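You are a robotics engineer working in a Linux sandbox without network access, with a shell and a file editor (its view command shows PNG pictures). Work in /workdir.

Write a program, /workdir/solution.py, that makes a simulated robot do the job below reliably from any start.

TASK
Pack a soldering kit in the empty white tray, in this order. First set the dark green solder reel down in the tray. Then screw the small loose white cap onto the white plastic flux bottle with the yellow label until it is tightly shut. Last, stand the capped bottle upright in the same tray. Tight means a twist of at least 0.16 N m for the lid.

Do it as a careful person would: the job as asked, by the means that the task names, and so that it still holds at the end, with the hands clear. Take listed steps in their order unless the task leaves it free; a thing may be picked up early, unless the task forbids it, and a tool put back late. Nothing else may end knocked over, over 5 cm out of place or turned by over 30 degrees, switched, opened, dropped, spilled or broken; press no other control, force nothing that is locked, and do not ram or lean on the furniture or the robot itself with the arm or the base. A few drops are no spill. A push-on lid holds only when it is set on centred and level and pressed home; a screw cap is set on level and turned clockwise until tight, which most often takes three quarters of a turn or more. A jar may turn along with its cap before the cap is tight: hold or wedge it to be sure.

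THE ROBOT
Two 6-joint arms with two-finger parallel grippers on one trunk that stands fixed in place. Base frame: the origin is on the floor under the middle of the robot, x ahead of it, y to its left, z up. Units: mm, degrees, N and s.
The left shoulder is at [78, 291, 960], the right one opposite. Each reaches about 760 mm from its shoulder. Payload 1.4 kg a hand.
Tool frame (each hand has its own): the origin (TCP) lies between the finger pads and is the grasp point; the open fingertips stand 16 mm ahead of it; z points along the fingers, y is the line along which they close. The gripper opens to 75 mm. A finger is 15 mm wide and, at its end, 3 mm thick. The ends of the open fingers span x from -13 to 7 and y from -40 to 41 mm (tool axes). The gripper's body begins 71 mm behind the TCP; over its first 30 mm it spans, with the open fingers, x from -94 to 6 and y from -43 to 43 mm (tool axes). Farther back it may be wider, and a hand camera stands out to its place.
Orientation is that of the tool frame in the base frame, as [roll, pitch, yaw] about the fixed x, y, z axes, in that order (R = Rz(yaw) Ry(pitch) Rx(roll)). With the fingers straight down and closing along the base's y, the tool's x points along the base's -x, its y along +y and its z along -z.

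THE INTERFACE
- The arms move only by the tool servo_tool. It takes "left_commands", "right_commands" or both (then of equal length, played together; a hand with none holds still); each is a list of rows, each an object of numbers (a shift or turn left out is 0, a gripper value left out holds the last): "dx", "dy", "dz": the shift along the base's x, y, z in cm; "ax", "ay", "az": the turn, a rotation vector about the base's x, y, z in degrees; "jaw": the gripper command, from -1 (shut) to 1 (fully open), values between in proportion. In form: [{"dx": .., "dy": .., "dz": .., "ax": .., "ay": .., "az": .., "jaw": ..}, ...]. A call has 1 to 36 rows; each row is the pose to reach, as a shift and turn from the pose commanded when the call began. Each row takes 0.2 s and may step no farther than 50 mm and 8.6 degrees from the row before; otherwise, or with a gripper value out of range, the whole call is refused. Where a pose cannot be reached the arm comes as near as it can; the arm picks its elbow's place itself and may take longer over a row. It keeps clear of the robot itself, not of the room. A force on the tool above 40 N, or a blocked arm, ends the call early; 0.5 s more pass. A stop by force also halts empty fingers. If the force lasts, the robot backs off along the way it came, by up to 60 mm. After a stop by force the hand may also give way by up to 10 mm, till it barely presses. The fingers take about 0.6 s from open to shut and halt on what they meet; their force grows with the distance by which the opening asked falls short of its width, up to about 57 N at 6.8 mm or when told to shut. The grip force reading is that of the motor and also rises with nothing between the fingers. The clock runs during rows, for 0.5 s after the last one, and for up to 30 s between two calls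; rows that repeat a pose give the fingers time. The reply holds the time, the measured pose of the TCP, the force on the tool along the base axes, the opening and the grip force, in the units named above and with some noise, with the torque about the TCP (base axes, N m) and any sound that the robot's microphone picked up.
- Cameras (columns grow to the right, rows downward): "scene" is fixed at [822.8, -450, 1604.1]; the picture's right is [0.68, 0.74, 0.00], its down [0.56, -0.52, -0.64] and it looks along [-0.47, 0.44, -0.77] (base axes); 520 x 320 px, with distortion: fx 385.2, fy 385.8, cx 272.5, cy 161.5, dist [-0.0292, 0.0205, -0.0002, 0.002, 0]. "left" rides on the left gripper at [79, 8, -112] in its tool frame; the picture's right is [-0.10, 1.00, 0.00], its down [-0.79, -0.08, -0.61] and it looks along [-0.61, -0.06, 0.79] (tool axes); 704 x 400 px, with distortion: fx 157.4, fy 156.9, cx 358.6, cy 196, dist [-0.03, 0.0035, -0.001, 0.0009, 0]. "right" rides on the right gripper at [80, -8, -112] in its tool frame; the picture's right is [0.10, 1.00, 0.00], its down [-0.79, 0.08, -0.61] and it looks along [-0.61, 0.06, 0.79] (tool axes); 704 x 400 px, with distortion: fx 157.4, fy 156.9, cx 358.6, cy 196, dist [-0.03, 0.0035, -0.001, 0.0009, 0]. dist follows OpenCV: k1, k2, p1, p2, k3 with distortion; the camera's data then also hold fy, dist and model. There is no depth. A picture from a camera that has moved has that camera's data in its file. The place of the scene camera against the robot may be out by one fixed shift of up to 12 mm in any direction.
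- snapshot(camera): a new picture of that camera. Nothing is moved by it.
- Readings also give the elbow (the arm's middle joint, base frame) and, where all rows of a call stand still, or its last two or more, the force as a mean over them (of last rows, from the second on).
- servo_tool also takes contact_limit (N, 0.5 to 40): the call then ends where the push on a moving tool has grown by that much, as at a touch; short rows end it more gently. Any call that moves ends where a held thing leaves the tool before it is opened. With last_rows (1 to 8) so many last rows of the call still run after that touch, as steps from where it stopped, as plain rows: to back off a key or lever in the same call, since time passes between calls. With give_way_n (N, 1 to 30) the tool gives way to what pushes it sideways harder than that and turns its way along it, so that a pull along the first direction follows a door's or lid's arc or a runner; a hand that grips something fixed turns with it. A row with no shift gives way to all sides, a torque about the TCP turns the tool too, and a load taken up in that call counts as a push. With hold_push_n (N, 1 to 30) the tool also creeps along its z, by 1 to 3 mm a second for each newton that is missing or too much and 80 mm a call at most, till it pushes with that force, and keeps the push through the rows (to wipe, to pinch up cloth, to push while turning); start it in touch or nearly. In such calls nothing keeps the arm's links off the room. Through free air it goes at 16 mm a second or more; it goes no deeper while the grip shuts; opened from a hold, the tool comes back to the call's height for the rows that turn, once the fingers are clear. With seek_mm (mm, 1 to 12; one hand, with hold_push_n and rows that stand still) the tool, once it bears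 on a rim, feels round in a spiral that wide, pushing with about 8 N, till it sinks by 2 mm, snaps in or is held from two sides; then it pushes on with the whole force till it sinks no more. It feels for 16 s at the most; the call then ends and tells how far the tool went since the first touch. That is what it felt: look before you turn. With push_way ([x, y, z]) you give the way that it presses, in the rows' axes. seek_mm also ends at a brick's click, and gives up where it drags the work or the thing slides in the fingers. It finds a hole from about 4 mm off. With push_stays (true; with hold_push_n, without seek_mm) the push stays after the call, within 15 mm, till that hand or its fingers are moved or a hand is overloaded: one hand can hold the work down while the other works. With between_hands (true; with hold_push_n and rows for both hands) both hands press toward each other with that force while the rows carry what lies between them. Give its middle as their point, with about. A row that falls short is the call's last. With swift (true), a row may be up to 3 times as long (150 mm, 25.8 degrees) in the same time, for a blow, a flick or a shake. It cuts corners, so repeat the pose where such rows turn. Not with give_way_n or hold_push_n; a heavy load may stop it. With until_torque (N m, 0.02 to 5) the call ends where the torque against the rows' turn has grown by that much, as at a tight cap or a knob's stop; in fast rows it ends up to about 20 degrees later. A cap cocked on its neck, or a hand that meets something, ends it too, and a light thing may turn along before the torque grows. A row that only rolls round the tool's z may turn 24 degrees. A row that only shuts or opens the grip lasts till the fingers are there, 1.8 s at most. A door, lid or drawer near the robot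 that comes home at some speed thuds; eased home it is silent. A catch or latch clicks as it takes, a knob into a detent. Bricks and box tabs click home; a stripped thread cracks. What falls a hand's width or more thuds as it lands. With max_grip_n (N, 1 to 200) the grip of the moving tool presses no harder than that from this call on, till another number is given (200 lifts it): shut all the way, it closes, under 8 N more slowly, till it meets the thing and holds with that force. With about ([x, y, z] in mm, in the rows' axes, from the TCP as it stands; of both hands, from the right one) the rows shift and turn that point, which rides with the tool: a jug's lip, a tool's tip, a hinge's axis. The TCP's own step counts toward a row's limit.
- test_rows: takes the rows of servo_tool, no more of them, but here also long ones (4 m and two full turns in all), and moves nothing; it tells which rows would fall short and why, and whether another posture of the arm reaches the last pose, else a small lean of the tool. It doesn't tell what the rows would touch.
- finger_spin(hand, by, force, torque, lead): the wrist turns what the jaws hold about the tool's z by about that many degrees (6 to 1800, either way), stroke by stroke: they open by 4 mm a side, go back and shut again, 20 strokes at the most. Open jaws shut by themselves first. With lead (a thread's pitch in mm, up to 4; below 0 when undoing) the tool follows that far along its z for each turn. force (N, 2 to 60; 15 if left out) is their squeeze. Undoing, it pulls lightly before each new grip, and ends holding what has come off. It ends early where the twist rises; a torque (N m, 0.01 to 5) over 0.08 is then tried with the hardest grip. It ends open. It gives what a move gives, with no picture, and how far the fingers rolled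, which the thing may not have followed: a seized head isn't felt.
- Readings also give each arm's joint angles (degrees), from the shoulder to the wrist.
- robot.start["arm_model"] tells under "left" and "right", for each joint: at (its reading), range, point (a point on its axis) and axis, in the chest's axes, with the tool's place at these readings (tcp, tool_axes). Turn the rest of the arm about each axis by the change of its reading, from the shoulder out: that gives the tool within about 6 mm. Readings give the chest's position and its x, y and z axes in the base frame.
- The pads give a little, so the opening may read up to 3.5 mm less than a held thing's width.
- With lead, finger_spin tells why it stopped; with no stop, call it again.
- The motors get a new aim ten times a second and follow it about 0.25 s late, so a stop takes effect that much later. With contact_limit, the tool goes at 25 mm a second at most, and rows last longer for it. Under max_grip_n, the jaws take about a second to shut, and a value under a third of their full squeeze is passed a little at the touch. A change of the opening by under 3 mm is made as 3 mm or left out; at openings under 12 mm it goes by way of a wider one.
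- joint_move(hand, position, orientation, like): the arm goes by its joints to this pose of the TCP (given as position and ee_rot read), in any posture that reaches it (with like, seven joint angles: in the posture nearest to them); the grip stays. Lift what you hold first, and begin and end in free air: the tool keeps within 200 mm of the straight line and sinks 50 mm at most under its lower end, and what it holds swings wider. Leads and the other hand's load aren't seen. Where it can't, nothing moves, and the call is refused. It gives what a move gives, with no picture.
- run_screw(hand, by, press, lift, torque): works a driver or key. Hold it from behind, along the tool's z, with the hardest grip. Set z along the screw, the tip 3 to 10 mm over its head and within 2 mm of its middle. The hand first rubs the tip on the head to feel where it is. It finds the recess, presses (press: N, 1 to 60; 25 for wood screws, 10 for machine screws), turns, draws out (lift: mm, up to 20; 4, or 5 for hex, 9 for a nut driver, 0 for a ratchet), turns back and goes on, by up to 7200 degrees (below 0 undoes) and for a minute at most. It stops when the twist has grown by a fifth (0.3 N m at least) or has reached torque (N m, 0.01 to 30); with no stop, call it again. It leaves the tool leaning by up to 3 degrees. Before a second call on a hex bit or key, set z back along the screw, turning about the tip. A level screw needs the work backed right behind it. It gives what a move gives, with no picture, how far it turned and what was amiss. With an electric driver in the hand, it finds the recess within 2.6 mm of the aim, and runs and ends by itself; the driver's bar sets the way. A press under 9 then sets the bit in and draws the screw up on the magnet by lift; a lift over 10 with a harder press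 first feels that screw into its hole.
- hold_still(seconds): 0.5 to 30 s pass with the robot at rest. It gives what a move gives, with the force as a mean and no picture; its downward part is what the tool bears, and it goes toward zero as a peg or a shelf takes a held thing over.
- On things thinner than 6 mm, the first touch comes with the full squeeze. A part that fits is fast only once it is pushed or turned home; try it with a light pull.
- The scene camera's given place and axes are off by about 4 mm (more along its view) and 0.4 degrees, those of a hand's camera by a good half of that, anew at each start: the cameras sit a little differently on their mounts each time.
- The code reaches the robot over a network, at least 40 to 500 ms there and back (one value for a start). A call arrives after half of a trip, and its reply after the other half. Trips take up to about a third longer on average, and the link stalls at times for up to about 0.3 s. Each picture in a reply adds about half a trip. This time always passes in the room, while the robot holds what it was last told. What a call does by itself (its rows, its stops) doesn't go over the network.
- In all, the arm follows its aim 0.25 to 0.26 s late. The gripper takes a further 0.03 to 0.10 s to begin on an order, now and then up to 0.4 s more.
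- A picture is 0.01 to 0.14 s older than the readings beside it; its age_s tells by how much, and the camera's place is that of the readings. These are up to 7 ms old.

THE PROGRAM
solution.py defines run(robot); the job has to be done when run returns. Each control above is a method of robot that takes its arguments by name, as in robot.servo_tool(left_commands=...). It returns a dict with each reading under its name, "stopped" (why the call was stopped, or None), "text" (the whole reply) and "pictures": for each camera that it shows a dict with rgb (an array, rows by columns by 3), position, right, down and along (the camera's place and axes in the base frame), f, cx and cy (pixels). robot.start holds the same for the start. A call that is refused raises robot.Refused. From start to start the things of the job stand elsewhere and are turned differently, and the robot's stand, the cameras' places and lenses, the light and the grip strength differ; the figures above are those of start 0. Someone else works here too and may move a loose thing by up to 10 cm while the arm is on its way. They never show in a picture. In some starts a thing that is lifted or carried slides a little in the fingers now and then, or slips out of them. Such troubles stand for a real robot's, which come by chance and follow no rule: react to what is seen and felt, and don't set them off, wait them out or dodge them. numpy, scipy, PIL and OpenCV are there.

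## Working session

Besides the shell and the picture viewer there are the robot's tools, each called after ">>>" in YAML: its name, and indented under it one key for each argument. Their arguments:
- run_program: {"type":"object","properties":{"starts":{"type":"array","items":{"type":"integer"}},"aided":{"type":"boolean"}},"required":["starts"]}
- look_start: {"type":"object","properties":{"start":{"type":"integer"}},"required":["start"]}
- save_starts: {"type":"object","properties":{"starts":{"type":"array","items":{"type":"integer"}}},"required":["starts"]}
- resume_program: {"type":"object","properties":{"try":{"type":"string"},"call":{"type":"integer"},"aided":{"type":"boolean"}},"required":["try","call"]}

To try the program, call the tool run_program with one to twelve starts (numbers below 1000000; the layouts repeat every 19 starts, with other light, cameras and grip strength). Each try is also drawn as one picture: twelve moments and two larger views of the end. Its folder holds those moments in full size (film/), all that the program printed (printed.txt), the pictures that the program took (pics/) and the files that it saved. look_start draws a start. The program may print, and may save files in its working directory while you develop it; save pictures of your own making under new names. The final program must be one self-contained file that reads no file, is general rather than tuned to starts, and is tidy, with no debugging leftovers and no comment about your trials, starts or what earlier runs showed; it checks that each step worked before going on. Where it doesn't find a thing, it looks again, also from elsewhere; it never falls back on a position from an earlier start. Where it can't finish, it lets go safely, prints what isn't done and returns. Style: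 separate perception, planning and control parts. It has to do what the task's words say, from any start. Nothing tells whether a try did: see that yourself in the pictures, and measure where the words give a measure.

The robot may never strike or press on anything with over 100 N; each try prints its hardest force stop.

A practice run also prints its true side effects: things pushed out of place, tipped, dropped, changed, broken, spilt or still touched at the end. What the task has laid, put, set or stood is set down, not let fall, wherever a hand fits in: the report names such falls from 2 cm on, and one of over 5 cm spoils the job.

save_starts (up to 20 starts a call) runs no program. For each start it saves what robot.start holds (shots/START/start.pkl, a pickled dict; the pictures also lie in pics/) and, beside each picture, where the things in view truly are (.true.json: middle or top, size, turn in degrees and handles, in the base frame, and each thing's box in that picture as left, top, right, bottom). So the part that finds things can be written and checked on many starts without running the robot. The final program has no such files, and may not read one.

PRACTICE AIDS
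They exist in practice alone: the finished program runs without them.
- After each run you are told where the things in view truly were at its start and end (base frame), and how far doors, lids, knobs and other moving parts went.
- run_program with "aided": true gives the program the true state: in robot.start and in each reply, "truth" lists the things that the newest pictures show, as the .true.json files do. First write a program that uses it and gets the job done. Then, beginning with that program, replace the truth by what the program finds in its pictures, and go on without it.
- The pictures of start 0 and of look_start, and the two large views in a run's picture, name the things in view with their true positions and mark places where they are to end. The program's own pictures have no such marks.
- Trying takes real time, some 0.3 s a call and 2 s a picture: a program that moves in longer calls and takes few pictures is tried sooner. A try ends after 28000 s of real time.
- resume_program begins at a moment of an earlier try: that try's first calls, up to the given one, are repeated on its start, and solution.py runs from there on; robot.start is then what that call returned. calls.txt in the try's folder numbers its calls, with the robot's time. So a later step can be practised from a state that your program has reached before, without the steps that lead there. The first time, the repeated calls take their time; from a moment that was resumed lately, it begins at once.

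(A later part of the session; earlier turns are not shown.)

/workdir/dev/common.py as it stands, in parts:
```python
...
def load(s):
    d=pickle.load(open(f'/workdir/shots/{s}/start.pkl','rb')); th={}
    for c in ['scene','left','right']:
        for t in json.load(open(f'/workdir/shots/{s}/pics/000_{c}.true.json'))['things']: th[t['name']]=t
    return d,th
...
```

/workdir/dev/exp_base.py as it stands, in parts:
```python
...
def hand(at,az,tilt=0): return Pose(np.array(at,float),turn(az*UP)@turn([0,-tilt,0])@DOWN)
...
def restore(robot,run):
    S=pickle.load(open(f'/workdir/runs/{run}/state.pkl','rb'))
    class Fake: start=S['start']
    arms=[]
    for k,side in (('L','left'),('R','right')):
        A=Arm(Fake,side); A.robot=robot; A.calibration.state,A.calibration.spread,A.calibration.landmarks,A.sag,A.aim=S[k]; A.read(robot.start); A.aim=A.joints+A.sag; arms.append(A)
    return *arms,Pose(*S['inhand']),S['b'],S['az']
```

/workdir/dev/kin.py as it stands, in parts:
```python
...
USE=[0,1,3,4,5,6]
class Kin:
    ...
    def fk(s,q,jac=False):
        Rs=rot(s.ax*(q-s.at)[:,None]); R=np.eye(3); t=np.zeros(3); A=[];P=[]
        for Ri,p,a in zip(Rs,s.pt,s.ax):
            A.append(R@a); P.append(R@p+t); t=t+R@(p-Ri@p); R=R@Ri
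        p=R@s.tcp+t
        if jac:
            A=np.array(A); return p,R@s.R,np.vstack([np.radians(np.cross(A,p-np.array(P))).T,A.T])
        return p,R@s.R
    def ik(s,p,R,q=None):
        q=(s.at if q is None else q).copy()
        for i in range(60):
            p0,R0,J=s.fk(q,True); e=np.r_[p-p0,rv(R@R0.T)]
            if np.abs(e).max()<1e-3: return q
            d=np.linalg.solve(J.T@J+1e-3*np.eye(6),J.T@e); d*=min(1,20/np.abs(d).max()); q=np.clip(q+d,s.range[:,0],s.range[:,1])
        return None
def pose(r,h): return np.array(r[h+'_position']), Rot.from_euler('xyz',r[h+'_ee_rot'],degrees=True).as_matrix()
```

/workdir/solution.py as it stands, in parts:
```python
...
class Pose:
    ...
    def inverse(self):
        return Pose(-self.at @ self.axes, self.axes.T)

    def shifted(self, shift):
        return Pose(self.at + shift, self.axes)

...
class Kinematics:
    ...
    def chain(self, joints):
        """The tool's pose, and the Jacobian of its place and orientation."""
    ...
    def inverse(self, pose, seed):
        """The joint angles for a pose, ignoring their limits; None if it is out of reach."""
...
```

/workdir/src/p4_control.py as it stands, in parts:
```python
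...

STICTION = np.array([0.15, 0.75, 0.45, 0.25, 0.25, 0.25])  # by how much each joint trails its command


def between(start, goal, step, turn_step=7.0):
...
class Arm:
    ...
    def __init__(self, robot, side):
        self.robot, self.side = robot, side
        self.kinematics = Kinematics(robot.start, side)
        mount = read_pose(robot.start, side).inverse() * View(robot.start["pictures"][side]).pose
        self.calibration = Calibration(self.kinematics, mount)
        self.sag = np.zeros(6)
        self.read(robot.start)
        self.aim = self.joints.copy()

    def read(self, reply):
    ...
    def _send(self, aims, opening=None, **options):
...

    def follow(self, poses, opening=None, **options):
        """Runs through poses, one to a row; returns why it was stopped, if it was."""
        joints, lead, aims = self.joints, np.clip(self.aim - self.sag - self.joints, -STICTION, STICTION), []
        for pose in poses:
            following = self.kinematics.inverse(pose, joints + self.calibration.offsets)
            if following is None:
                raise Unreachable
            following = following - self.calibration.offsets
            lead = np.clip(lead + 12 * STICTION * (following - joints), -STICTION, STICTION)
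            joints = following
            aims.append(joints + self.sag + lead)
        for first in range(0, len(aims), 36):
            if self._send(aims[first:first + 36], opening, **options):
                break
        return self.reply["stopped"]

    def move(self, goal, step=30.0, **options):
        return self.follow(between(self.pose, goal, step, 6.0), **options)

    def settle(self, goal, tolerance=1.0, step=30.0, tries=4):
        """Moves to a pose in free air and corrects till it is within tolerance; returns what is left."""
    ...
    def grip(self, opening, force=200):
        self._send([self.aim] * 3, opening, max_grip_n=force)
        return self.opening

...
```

```bash
cd /workdir/dev; cat > an6.py <<'E'
from common import *
from kin import *
for run in ('003_start12','003_start8'):
    st,log=pickle.load(open(f'../runs/{run}/log.pkl','rb'))
    K={h:Kin(st,h) for h in ('left','right')}; D=[]
    for i,r in enumerate(log):
        h=r['hand']; q=np.array(r[h+'_joint angles'])[USE]; qc=K[h].ik(*r['cmd'],q); qm=K[h].ik(*pose(r,h),q)
        J=K[h].fk(qm,True)[2]; tau=np.degrees(J[:3].T@r[h+'_contact_force'])/1000+J[3:].T@r[h+'_moment']
        D.append(np.r_[qc-qm,tau])
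    D=np.array(D)
    for j in range(6):
        a=np.polyfit(D[:,6+j],D[:,j],1); b=np.polyfit(D[:,j],D[:,6+j],1); print(run,j,'Nm/rad',np.degrees([-b[0],-1/a[0]]).round(1),'corr',np.corrcoef(D[:,j],D[:,6+j])[0,1].round(2),'tau sd',D[:,6+j].std().round(3),'max',np.abs(D[:,6+j]).max().round(2),'icpt',b[1].round(2))
E
python3 an6.py
```

```text
003_start12 0 Nm/rad [ 30.1 231.3] corr -0.36 tau sd 0.226 max 0.62 icpt 0.01
003_start12 1 Nm/rad [ -37.  -101.6] corr 0.6 tau sd 0.657 max 1.73 icpt 0.18
003_start12 2 Nm/rad [146.5 254.1] corr -0.76 tau sd 1.642 max 3.54 icpt -0.14
003_start12 3 Nm/rad [ -69.6 -647. ] corr 0.33 tau sd 1.225 max 2.58 icpt -0.08
003_start12 4 Nm/rad [  4.  135.5] corr -0.17 tau sd 0.107 max 0.28 icpt 0.02
003_start12 5 Nm/rad [ 8.9 45.4] corr -0.44 tau sd 0.101 max 0.47 icpt -0.0
003_start8 0 Nm/rad [ 35.4 152.4] corr -0.48 tau sd 0.249 max 0.63 icpt 0.03
003_start8 1 Nm/rad [-34.6 -81.3] corr 0.65 tau sd 0.607 max 2.05 icpt 0.28
003_start8 2 Nm/rad [120.1 238.9] corr -0.71 tau sd 1.586 max 3.61 icpt 0.12
003_start8 3 Nm/rad [ -73.1 -461.3] corr 0.4 tau sd 1.226 max 3.12 icpt -0.02
003_start8 4 Nm/rad [  1.3 422.4] corr -0.06 tau sd 0.125 max 0.33 icpt 0.01
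003_start8 5 Nm/rad [ 7.7 64.8] corr -0.34 tau sd 0.117 max 0.58 icpt 0.0
```

```bash
cd /workdir/dev; cat > an6.py <<'E'
from common import *
from kin import *
from scipy.optimize import least_squares
for run in ('003_start12','003_start8'):
    st,log=pickle.load(open(f'../runs/{run}/log.pkl','rb'))
    K={h:Kin(st,h) for h in ('left','right')}; Js=[];lag=[];Y=[]
    for i,r in enumerate(log):
        h=r['hand']; q=np.array(r[h+'_joint angles'])[USE]; qc=K[h].ik(*r['cmd'],q); qm=K[h].ik(*pose(r,h),q)
        J=K[h].fk(qm,True)[2]; J=np.r_[np.degrees(J[:3])/1000,J[3:]]; Js.append(J); lag.append(np.radians(qc-qm)); Y.append(np.r_[r[h+'_contact_force'],r[h+'_moment']])
    Js,lag,Y=map(np.array,(Js,lag,Y))
    for name,lam in (('full',1e-4),('d.02',0.02),('d.05',0.05),('d.1',0.1),('force',None)):
        if lam is None: G=np.array([np.linalg.pinv(J[:3].T) for J in Js])
        else: G=np.array([np.linalg.solve(J@J.T+lam**2*np.eye(6),J) for J in Js])[:,:3]
        A=(-G*lag[:,None,:]).reshape(-1,6); k=np.linalg.lstsq(A,Y[:,:3].ravel(),rcond=None)[0]
        print(run,name,k.round(0),'res',(A@k-Y[:,:3].ravel()).reshape(-1,3).std(0),'of',Y[:,:3].std(0))
    print('M sd',Y[:,3:].std(0)*100, 'corr Mz lag6',np.corrcoef(Y[35:,5],lag[35:,5])[0,1],np.polyfit(lag[35:,5],Y[35:,5],1))
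    print(np.corrcoef(np.c_[lag[35:],Y[35:]].T)[6:,:6])
E
python3 an6.py
```

```text
003_start12 full [ 27.  58.  35. -13. -28.  13.] res [2.98 0.93 1.31] of [5.19 1.47 1.74]
003_start12 d.02 [ 27.  59.  36. -12. -28.  13.] res [2.98 0.92 1.3 ] of [5.19 1.47 1.74]
003_start12 d.05 [ 28.  66.  46. -10. -31.  13.] res [2.95 0.91 1.29] of [5.19 1.47 1.74]
003_start12 d.1 [ 31.  80.  82.  -0. -40.  14.] res [2.95 0.9  1.35] of [5.19 1.47 1.74]
003_start12 force [ 32.  36. 279.  62.  13. 149.] res [3.22 0.91 1.45] of [5.19 1.47 1.74]
M sd [4.13 4.75 4.7 ] corr Mz lag6 -0.590900345621731 [-5.09  0.  ]
[[ 0.01 -0.82  0.76 -0.52 -0.   -0.22]
 [ 0.19  0.77 -0.71  0.5   0.08  0.38]
 [ 0.05 -0.57  0.73 -0.53  0.06 -0.18]
 [-0.13 -0.15  0.17 -0.15 -0.55 -0.08]
 [-0.01 -0.41  0.57 -0.54  0.26 -0.05]
 [-0.38 -0.1   0.08 -0.06 -0.17 -0.59]]
003_start8 full [39. 59. 28. -5. -1.  3.] res [2.94 0.92 1.14] of [5.18 1.57 1.58]
003_start8 d.02 [40. 60. 30. -4. -1.  3.] res [2.94 0.92 1.14] of [5.18 1.57 1.58]
003_start8 d.05 [41. 67. 36.  1. -0.  3.] res [2.97 0.93 1.21] of [5.18 1.57 1.58]
003_start8 d.1 [46. 82. 63. 13.  0.  4.] res [3.05 0.96 1.41] of [5.18 1.57 1.58]
003_start8 force [ 41.  36. 230.  41.  -4.  54.] res [3.62 1.09 1.54] of [5.18 1.57 1.58]
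M sd [3.76 5.4  4.74] corr Mz lag6 -0.6120415572379699 [-5.46  0.  ]
[[-0.12 -0.84  0.73 -0.61 -0.06 -0.14]
 [ 0.35  0.8  -0.66  0.62  0.12  0.3 ]
 [-0.1  -0.58  0.74 -0.62  0.02 -0.14]
 [-0.2   0.03 -0.04  0.06 -0.73 -0.2 ]
 [-0.07 -0.55  0.62 -0.67  0.12 -0.12]
 [-0.33 -0.19  0.07 -0.08 -0.13 -0.61]]
```

```bash
cd /workdir/dev; python3 - <<'E'
s=open('../src/p4_control.py').read()
a=s.index('    def follow(');b=s.index('    def move(')
s=s[:a]+'''    def follow(self, poses, push=0.0, opening=None, **options):
        """Runs through poses, one to a row, while the downward push goes over to the given one.

        Returns why the robot stopped, if it did.
        """
        joints, lead, aims = self.joints, np.clip(self.aim - self.sag - self.joints, -STICTION, STICTION), []
        if self.push:
            joints, lead = self.planned
        for pose, force in zip(poses, np.linspace(self.push, push, len(poses) + 1)[1:]):
            true_joints = self.kinematics.inverse(pose, joints + self.calibration.offsets)
            if true_joints is None:
                raise Unreachable
            following = true_joints - self.calibration.offsets
            lead = np.clip(lead + 12 * STICTION * (following - joints), -STICTION, STICTION)
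            joints = following
            torques = -force * np.degrees(self.kinematics.chain(true_joints)[1][2]) / 1000
            aims.append(joints + self.sag + lead + np.degrees(torques / STIFFNESS))
        self.push, self.planned = push, (joints, lead)
        for first in range(0, len(aims), 36):
            if self._send(aims[first:first + 36], opening, **options):
                break
        return self.reply["stopped"]

'''+s[b:]
s=s.replace("        self.sag = np.zeros(6)\n","        self.sag = np.zeros(6)\n        self.push, self.planned = 0.0, None\n")
s=s.replace("trails its command\n","trails its command\nSTIFFNESS = np.array([80.0, 80.0, 80.0, 10.0, 10.0, 10.0])  # N m per radian\n")
open('../src/p4_control.py','w').write(s)
E
cat > exp3.py <<'E'
def run(robot):
    L,R,inhand,b,az=restore(robot,'004_start0')
    L.aim=pickle.load(open('/workdir/runs/004_start0/state.pkl','rb'))['L'][4]
    R.move(hand([b[0]-60,b[1]-150,930],50,40))
    def over(z,yaw): 
        h=hand([0,0,0],az+yaw); return h.shifted(np.array([b[0],b[1],z])-(h*inhand).at)
    L.move(over(868,0),step=2); st(L,'down')
    z=868.; f=0
    for f in (5,10,15,20): L.follow([over(z,0)]*3,push=f); st(L,f'push{f}'); print('    lag',L.aim-L.joints)
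    L.follow([over(z,0)]*3,push=15)
    for stroke in range(4):
        yaw=0
        for i in range(5):
            L.follow([over(z-k/5*0.2,yaw-5*k) for k in range(1,6)],push=15); yaw-=25; z-=0.2; st(L,f'turn{stroke}.{i}')
        L.follow([over(z,yaw)]*4,push=0); st(L,'rel'); robot.snapshot(camera='right')
        L.grip(44); st(L,'open'); 
        L.follow([over(z,yaw+5*k) for k in range(1,26)]); L.settle(over(z,0),1.5); st(L,'back'); L.grip(0); st(L,'grip')
        L.follow([over(z,0)]*4,push=15); st(L,'push')
    L.follow([over(z,0)]*4,push=0)
    robot.snapshot(camera='left')
E
cat ../src/p[0-4]*.py exp_base.py exp3.py > ../solution.py
cat > ../show.sh <<'E'
#!/bin/bash
cd /workdir; cat $(ls -d runs/* | tail -1)/printed.txt | sed 's/  */ /g; s/\.0,/,/g; s/\.0\]/]/g; s/\[ /[/g' | cut -c1-${1:-200}
E
chmod +x ../show.sh
```

```text
(no output)
```

>>> resume_program:
  try: "004_start0"
  call: 36
  aided: true

```text
start 0: the program ran to its end; ended at 129 s after 61 calls; force stops 0; side effects: flux bottle/cap is still touched; picture: runs/006_start0/film.png
truly, at the start (base frame, mm): solder reel middle [483.0, -223.0, 772.0], turned 173.0 degrees; parts tray middle [512.0, -75.0, 765.0], turned 81.0 degrees; flux bottle middle [423.0, 121.0, 814.0], turned -31.0 degrees; lid middle [432.0, 270.0, 758.0], turned -90.0 degrees; calibration plate middle [657.0, 95.0, 757.0], turned -86.0 degrees
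truly, at the end (base frame, mm): solder reel middle [483.0, -223.0, 772.0], turned 173.0 degrees; parts tray middle [512.0, -75.0, 765.0], turned 81.0 degrees; flux bottle middle [425.0, 122.0, 814.0], turned 80.0 degrees; lid middle [425.0, 121.0, 874.0], turned 151.0 degrees; calibration plate middle [657.0, 95.0, 757.0], turned -86.0 degrees; power board middle [707.0, 232.0, 781.0], turned -90.0 degrees; plug-in relay middle [705.0, -35.0, 759.0], turned -70.0 degrees; power board middle [707.0, 305.0, 781.0], turned -92.0 degrees; board tray middle [707.0, 305.0, 761.0], turned -90.0 degrees; plug-in relay middle [725.0, 294.0, 771.0], turned -92.0 degrees; power board middle [707.0, 378.0, 781.0], turned -89.0 degrees; tool drawer middle [542.0, -103.0, 578.0], slid to 0.0 (shut 0.0, open 380.0); plug-in relay middle [725.0, 368.0, 771.0], turned -89.0 degrees; tester hood middle [723.0, -215.0, 837.0], turned to -0.0 degrees (shut 0.0, open 92.0)
truly, parts that move: inspect button slides from 0 (shut) to 3 (open) mm: -0 at the start, -0 to -0 on the way, -0 at the end; read code button slides from 0 (shut) to 3 (open) mm: -0 at the start, -0 to -0 on the way, -0 at the end; tool drawer slides from 0 (shut) to 380 (open) mm: 0 at the start, 0 to 0 on the way, 0 at the end; stock cupboard door turns from 0 (shut) to 110 (open) degrees: 0 at the start, 0 to 0 on the way, 0 at the end; tester hood turns from 0 (shut) to 92 (open) degrees: -0 at the start, -0 to -0 on the way, -0 at the end
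90. ] [  -0.     0.1 -105.9] F [ 1.2 -0.1 -0.8] M [-0.01, 0.07, 0.06] w 44.5 | flux [421.0, 119.0, 814.0] y-155.0 t0  lid [421.0, 119.0, 874.0] y-85.0 t0  | 
back t105.5 [423.9 122.2 889.1] [-0.1 -0.1 18.8] F [ 1.9 -1.4  2.2] M [-0.03, 0.0, -0.01] w 44.5 | flux [421.0, 119.0, 814.0] y-155.0 t0  lid [421.0, 119.0, 874.0] y-85.0 t0  | 
grip t106.9 [423.6 122.7 888.1] [-0.   0.1 19. ] F [ 2.5 -1.4  2.1] M [0.08, -0.06, 0.0] w 26.2 | flux [421.0, 119.0, 814.0] y-155.0 t0  lid [421.0, 119.0, 874.0] y-85.0 t0  | 
push t108.2 [423.5 122.8 886.5] [ 0.3 -0.  18.6] F [-2.9  1.2 12.9] M [-0.05, -0.01, 0.01] w 26.2 | flux [421.0, 119.0, 814.0] y-155.0 t0  lid [421.0, 119.0, 874.0] y-85.0 t0  | 
turn3.0 t109.8 [424.3 123.2 886.6] [ 0.1  0.5 -5.6] F [-3.7  2.  13.4] M [0.03, -0.02, 0.1] w 26.2 | flux [422.0, 121.0, 814.0] y-179.0 t0  lid [422.0, 122.0, 874.0] y-109.0 t0  | 
turn3.1 t111.4 [425.  123.2 886.9] [ -0.1   0.5 -30.4] F [-0.1  1.1 15.3] M [0.03, 0.02, 0.12] w 26.2 | flux [423.0, 123.0, 814.0] y156.0 t0  lid [423.0, 123.0, 874.0] y-134.0 t0  | 
turn3.2 t112.9 [424.5 121.7 887. ] [ -0.4   0.3 -55.4] F [ 2.6 -1.8 13.4] M [0.03, 0.02, 0.11] w 26.2 | flux [423.0, 122.0, 814.0] y131.0 t0  lid [423.0, 122.0, 874.0] y-159.0 t0  | 
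turn3.3 t114.5 [423.8 122.8 886.8] [ -0.3   0.8 -80.3] F [ 3.4 -0.5 14. ] M [-0.05, -0.04, 0.09] w 26.2 | flux [423.0, 124.0, 814.0] y106.0 t0  lid [423.0, 123.0, 874.0] y176.0 t1  | 
turn3.4 t116.1 [423.6 122.3 886.6] [  -0.3    0.3 -105.3] F [ 3.  -1.  14.1] M [0.06, -0.02, 0.09] w 26.2 | flux [424.0, 123.0, 814.0] y81.0 t0  lid [424.0, 123.0, 874.0] y151.0 t0  | 
rel t117.4 [424.3 122.1 888.8] [   0.3    0.5 -106.1] F [-3.2  2.1 -1.9] M [0.07, -0.05, 0.08] w 26.2 | flux [424.0, 123.0, 814.0] y80.0 t0  lid [424.0, 122.0, 874.0] y150.0 t0  | 
open t118.9 [424.  121.2 888.9] [   0.3    0.3 -106.1] F [ 0.  -0.3 -1. ] M [0.11, 0.01, -0.01] w 44.1 | flux [424.0, 123.0, 814.0] y80.0 t0  lid [424.0, 123.0, 874.0] y150.0 t0  | 
back t125.2 [423.4 122.9 887.3] [-0.1  0.  18.6] F [ 5.3 -2.6  0.6] M [-0.02, 0.03, 0.06] w 44.1 | flux [424.0, 123.0, 814.0] y80.0 t0  lid [424.0, 123.0, 874.0] y150.0 t0  | 
grip t126.6 [423.1 123.  886.7] [-0.1  0.1 18.6] F [ 3.4 -2.4  0.4] M [-0.01, 0.08, 0.01] w 26.2 | flux [424.0, 122.0, 814.0] y80.0 t1  lid [425.0, 121.0, 874.0] y150.0 t1  | 
push t128.0 [423.3 123.4 884.7] [ 0.5  0.2 18.9] F [-5.8  1.8 10.8] M [-0.19, -0.1, -0.03] w 26.2 | flux [424.0, 122.0, 814.0] y80.0 t1  lid [425.0, 121.0, 874.0] y151.0 t1  |
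```

```bash
/workdir/show.sh | head -36
```

```text
down t40.1 [423.6 122.1 900.1] [-0.1 -0.2 18.6] F [2.5 -0.9 7.6] M [0.17, 0.01, 0.03] w 26.6 | flux [422, 121, 814] y-31.0 t1 lid [423, 120, 886] y-71.0 t0 | 
push5 t41.2 [423.4 123.7 890.4] [0.2 0.2 18.7] F [3.7 -0.2 7.9] M [0.02, -0.01, -0.02] w 26.6 | flux [422, 121, 814] y-31.0 t0 lid [422, 121, 876] y-72.0 t0 | 
 lag [-0.1 2.2 0.6 -0.9 0.5 -0.4]
push10 t42.4 [423.6 124.2 889.9] [0.2 0.2 18.6] F [-0.7 0.7 12.4] M [0.05, 0, 0.02] w 26.6 | flux [422, 121, 814] y-31.0 t0 lid [422, 121, 876] y-72.0 t0 | 
 lag [-0.1 3.5 1.3 -1.7 1.3 -0.3]
push15 t43.5 [423.4 124. 889.1] [0.4 0.2 18.6] F [-2.4 0.3 15.3] M [0, -0.04, -0.01] w 26.6 | flux [422, 121, 814] y-31.0 t0 lid [422, 121, 876] y-72.0 t0 | 
 lag [-0.1 4.8 2.1 -2.7 2. -0.4]
push20 t44.7 [423.5 123.5 888.3] [0.4 0.4 18.5] F [-3.4 0.9 19.6] M [-0.01, -0.06, -0.01] w 26.6 | flux [422, 121, 814] y-31.0 t0 lid [422, 121, 876] y-72.0 t0 | 
 lag [-0.2 5.8 3.3 -3.9 2.9 -0.3]
turn0.0 t47.4 [424. 123.1 889. ] [-0.1 0.7 -5.9] F [-0.9 1.6 14.2] M [0.11, 0, 0.07] w 26.6 | flux [423, 121, 814] y-32.0 t0 lid [423, 121, 876] y-96.0 t0 | 
turn0.1 t49.0 [424.3 122.4 889.1] [-0.2 1. -31. ] F [-3.6 2.4 12.6] M [0.04, -0.07, 0.02] w 26.6 | flux [423, 121, 814] y-32.0 t0 lid [423, 121, 876] y-121.0 t0 | 
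turn0.2 t50.6 [423.8 121.7 889. ] [-0.4 0.5 -56.1] F [-2.4 1.2 12. ] M [0.16, -0.11, 0.06] w 26.6 | flux [423, 121, 814] y-33.0 t0 lid [423, 121, 876] y-146.0 t0 | 
turn0.3 t52.1 [423.8 121.4 888.9] [-0.3 0.7 -80.7] F [3.1 0.1 14.2] M [0.08, -0.1, 0.05] w 26.6 | flux [423, 121, 814] y-33.0 t0 lid [423, 121, 875] y-171.0 t0 | 
turn0.4 t53.7 [423.9 121.1 888.5] [-0.5 0.8 -105.9] F [4.3 -0.8 13.9] M [0, -0.06, 0.09] w 26.6 | flux [423, 121, 814] y-34.0 t0 lid [424, 121, 875] y164.0 t1 | 
rel t55.1 [423.7 120. 890.5] [0.2 0.7 -106.3] F [-2.2 1.9 -1.5] M [0.11, -0.02, 0.03] w 26.6 | flux [423, 120, 814] y-34.0 t0 lid [423, 119, 875] y164.0 t0 | 
open t56.5 [423.6 118.6 890.4] [0.1 0.5 -106.4] F [1.3 0. -0.8] M [0.06, 0.02, -0.01] w 43.7 | flux [422, 120, 814] y-34.0 t0 lid [422, 120, 875] y164.0 t0 | 
back t63.7 [423.4 123.2 890.3] [0.3 0.1 19. ] F [0.8 0.4 -1.7] M [-0.07, 0.03, -0.06] w 43.7 | flux [422, 120, 814] y-34.0 t0 lid [422, 120, 875] y164.0 t0 | 
grip t65.0 [424.1 123.3 891.3] [0.3 -0.1 19.1] F [1.3 -1.2 -0.6] M [-0.02, 0, -0.02] w 26.2 | flux [423, 120, 814] y-34.0 t0 lid [423, 120, 875] y164.0 t0 | 
push t66.4 [424.5 124.5 889.1] [0.3 -0.3 18.9] F [6.3 -2.6 14.7] M [0.07, 0.04, 0.01] w 26.2 | flux [423, 120, 814] y-34.0 t0 lid [423, 120, 875] y164.0 t0 | 
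turn1.0 t68.0 [424.8 122.7 888.7] [-0. 0.5 -5.8] F [-4. 2.5 14.2] M [0.03, -0.09, 0.09] w 26.2 | flux [424, 121, 814] y-34.0 t0 lid [424, 121, 875] y139.0 t0 | 
turn1.1 t69.5 [424.7 122.2 888.4] [-0.3 0.5 -30.6] F [-1.9 0.3 14.8] M [0.08, -0.09, 0.09] w 26.2 | flux [424, 121, 814] y-35.0 t0 lid [424, 121, 874] y115.0 t0 | 
turn1.2 t71.1 [424.7 120.9 888.5] [-0.3 0.5 -55.3] F [1.3 0.1 12.2] M [-0.02, -0.04, 0.05] w 26.2 | flux [424, 120, 814] y-35.0 t0 lid [424, 120, 874] y90.0 t0 | 
turn1.3 t72.6 [423.9 120.9 888.2] [-0.5 0.3 -80.7] F [-2.4 3. 11.3] M [0.02, -0.1, 0.09] w 26.2 | flux [424, 120, 814] y-35.0 t0 lid [424, 120, 874] y64.0 t0 | 
turn1.4 t74.2 [423.7 120.7 887.8] [-0.6 0.3 -105.4] F [2.8 -0.7 13.4] M [0.02, -0.03, 0.09] w 26.2 | flux [423, 120, 814] y-36.0 t0 lid [424, 120, 874] y40.0 t0 | 
rel t75.6 [423.9 121.1 889.8] [-0.1 0.2 -105.8] F [3.4 -2.1 -1. ] M [0.08, -0.06, 0] w 26.2 | flux [423, 120, 814] y-36.0 t0 lid [423, 120, 874] y39.0 t0 | 
open t77.0 [423.2 118.8 889.8] [0.1 0.2 -106.1] F [2.5 -1.5 0.1] M [0.04, 0.01, 0.01] w 44.5 | flux [422, 120, 814] y-36.0 t0 lid [422, 120, 874] y39.0 t0 | 
back t83.4 [423.4 123. 890.2] [-0.1 -0.1 18.8] F [-1.7 -0.4 -0.9] M [-0.07, 0.03, 0] w 44.5 | flux [422, 120, 814] y-36.0 t0 lid [422, 120, 874] y39.0 t0 | 
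grip t84.7 [423.6 122.9 890.2] [-0.1 -0.2 18.8] F [1.9 -1.7 -0.8] M [-0.01, 0.02, -0.01] w 26.2 | flux [422, 120, 814] y-36.0 t0 lid [422, 120, 874] y39.0 t0 | 
push t86.2 [424.3 123.2 887.6] [0.6 0.2 18.7] F [-5.6 1.3 12.5] M [-0.13, -0.14, -0.01] w 26.2 | flux [423, 120, 814] y-36.0 t0 lid [423, 120, 874] y39.0 t1 | 
turn2.0 t87.8 [425. 123.2 887.8] [-0.1 0.1 -5.1] F [-3.3 1.7 13.2] M [-0.02, 0.01, 0.19] w 26.2 | flux [425, 122, 814] y-54.0 t0 lid [425, 122, 874] y16.0 t0 | 
turn2.1 t89.3 [426.1 121.5 887.9] [-0.3 -0.1 -30.1] F [-1.8 1.5 14.8] M [0.05, 0.01, 0.16] w 26.2 | flux [426, 120, 814] y-79.0 t0 lid [426, 120, 874] y-9.0 t0 | 
turn2.2 t90.9 [425.3 117.8 888.3] [-0.8 -0.5 -55.6] F [3.6 -1.2 13.9] M [0.02, 0.13, 0.14] w 26.2 | flux [426, 115, 814] y-105.0 t1 lid [425, 116, 874] y-35.0 t1 | 
turn2.3 t92.5 [422.7 118.1 887.9] [-1.1 0.3 -80.2] F [3.1 -1.6 13.5] M [0, -0.02, 0.1] w 26.2 | flux [421, 116, 814] y-129.0 t0 lid [422, 116, 874] y-59.0 t0 | 
turn2.4 t94.1 [421.9 120.6 887.8] [-1. 0.4 -105.1] F [3.9 -1.9 13.9] M [0.08, 0.03, 0.17] w 26.2 | flux [421, 119, 814] y-154.0 t0 lid [421, 119, 874] y-84.0 t0 | 
rel t95.4 [422.9 121.9 890.1] [-0.3 0.3 -105.8] F [1.2 -0.8 -0.1] M [0, -0.01, 0.03] w 26.2 | flux [421, 119, 814] y-155.0 t0 lid [421, 119, 874] y-85.0 t0 | 
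open t96.9 [424.1 121.1 890. ] [-0. 0.1 -105.9] F [1.2 -0.1 -0.8] M [-0.01, 0.07, 0.06] w 44.5 | flux [421, 119, 814] y-155.0 t0 lid [421, 119, 874] y-85.0 t0 | 
```

```bash
cd /workdir; ls; ls src dev runs; wc -l src/*.py dev/*.py; cat src/p0_head.py
```

```text
dev
pics
runs
shots
show.sh
solution.py
src
start0
view
dev:
003_start12.pkl
003_start8.pkl
an1.py
an2.py
an3.py
an4.py
an5.py
an6.py
common.py
crop.py
crops.py
exp1.py
exp2.py
exp3.py
exp_base.py
kin.py
manh.py
overview.py
t_perc.py
zoom.py

runs:
002_start0
003_start12
003_start8
004_start0
005_start0
006_start0

src:
p0_head.py
p1_perception.py
p2_model.py
p4_control.py
   96 src/p0_head.py
  363 src/p1_perception.py
  118 src/p2_model.py
  111 src/p4_control.py
   12 dev/an1.py
   46 dev/an2.py
   26 dev/an3.py
   15 dev/an4.py
   15 dev/an5.py
   17 dev/an6.py
   26 dev/common.py
   12 dev/crop.py
   22 dev/crops.py
   30 dev/exp1.py
   59 dev/exp2.py
   20 dev/exp3.py
   63 dev/exp_base.py
   28 dev/kin.py
   64 dev/manh.py
   16 dev/overview.py
   32 dev/t_perc.py
   12 dev/zoom.py
 1203 total
"""Packs a soldering kit: reel into the tray, cap onto the flux bottle, bottle into the tray.

Lengths are in mm, angles in degrees, forces in N, all in the robot's base frame.
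"""
from dataclasses import dataclass, field
from itertools import product

import cv2
import numpy as np
from scipy.ndimage import maximum_filter
from scipy.spatial.transform import Rotation

# ======================================================================================
# The workplace and the parts of the kit
# ======================================================================================

BENCH_Z = 750.0
WORK_X = (270.0, 780.0)  # the part of the bench that the arms can serve
WORK_Y = (-600.0, 460.0)

TRAY_HALF = np.array([80.0, 110.0])
TRAY_HEIGHT = 30.0
TRAY_FLOOR = 3.0

REEL_RADIUS, REEL_HEIGHT = 32.0, 44.0
CAP_RADIUS, CAP_HEIGHT = 14.0, 16.0
BOTTLE_RADIUS, BOTTLE_HEIGHT = 28.0, 128.0
BOTTLE_BODY = ((26.0, 0.0), (28.0, 3.0), (28.0, 80.0), (12.0, 108.0))  # (radius, height)
BOTTLE_NECK = ((12.0, 112.0), (12.0, BOTTLE_HEIGHT))
BOTTLE_COLLAR = ((15.0, 109.0), (15.0, 111.0))
BOTTLE_MOUTH = (10.0, BOTTLE_HEIGHT)
LABEL_TOP = 44.0

JAW_OPEN = 75.0
FINGER_AHEAD = 16.0  # how far the fingertips stand ahead of the TCP
UP = np.array([0.0, 0.0, 1.0])


def turn(vector):
    """Rotation matrix (or matrices) of a rotation vector."""
    return Rotation.from_rotvec(vector, degrees=True).as_matrix()


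def turn_vector(matrix):
    return Rotation.from_matrix(matrix).as_rotvec(degrees=True)


def unit(vectors):
    vectors = np.asarray(vectors, float)
    return vectors / np.maximum(np.linalg.norm(vectors, axis=-1, keepdims=True), 1e-9)


def level_distance(a, b):
    return float(np.hypot(a[0] - b[0], a[1] - b[1]))


def heading(vector):
    return float(np.degrees(np.arctan2(vector[1], vector[0])))


def rings(profile, count=48):
    """Points on the circles (radius, height) of a round thing that stands on the origin."""
    angles = np.arange(count) * 2 * np.pi / count
    return np.vstack([np.c_[r * np.cos(angles), r * np.sin(angles), np.full(count, z)] for r, z in profile])


def box(xs, ys, zs):
    return np.array(list(product(xs, ys, zs)), float)


@dataclass
class Pose:
    at: np.ndarray
    axes: np.ndarray = field(default_factory=lambda: np.eye(3))

    def outward(self, points):
        """Points given in this frame, in the parent frame."""
        return np.asarray(points, float) @ self.axes.T + self.at

    def inward(self, points):
        return (np.asarray(points, float) - self.at) @ self.axes

    def __mul__(self, other):
        return Pose(self.outward(other.at), self.axes @ other.axes)

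    def inverse(self):
        return Pose(-self.at @ self.axes, self.axes.T)

    def shifted(self, shift):
        return Pose(self.at + shift, self.axes)

    def turned(self, vector, about):
        rotation = turn(vector)
        return Pose(about + rotation @ (self.at - about), rotation @ self.axes)
```

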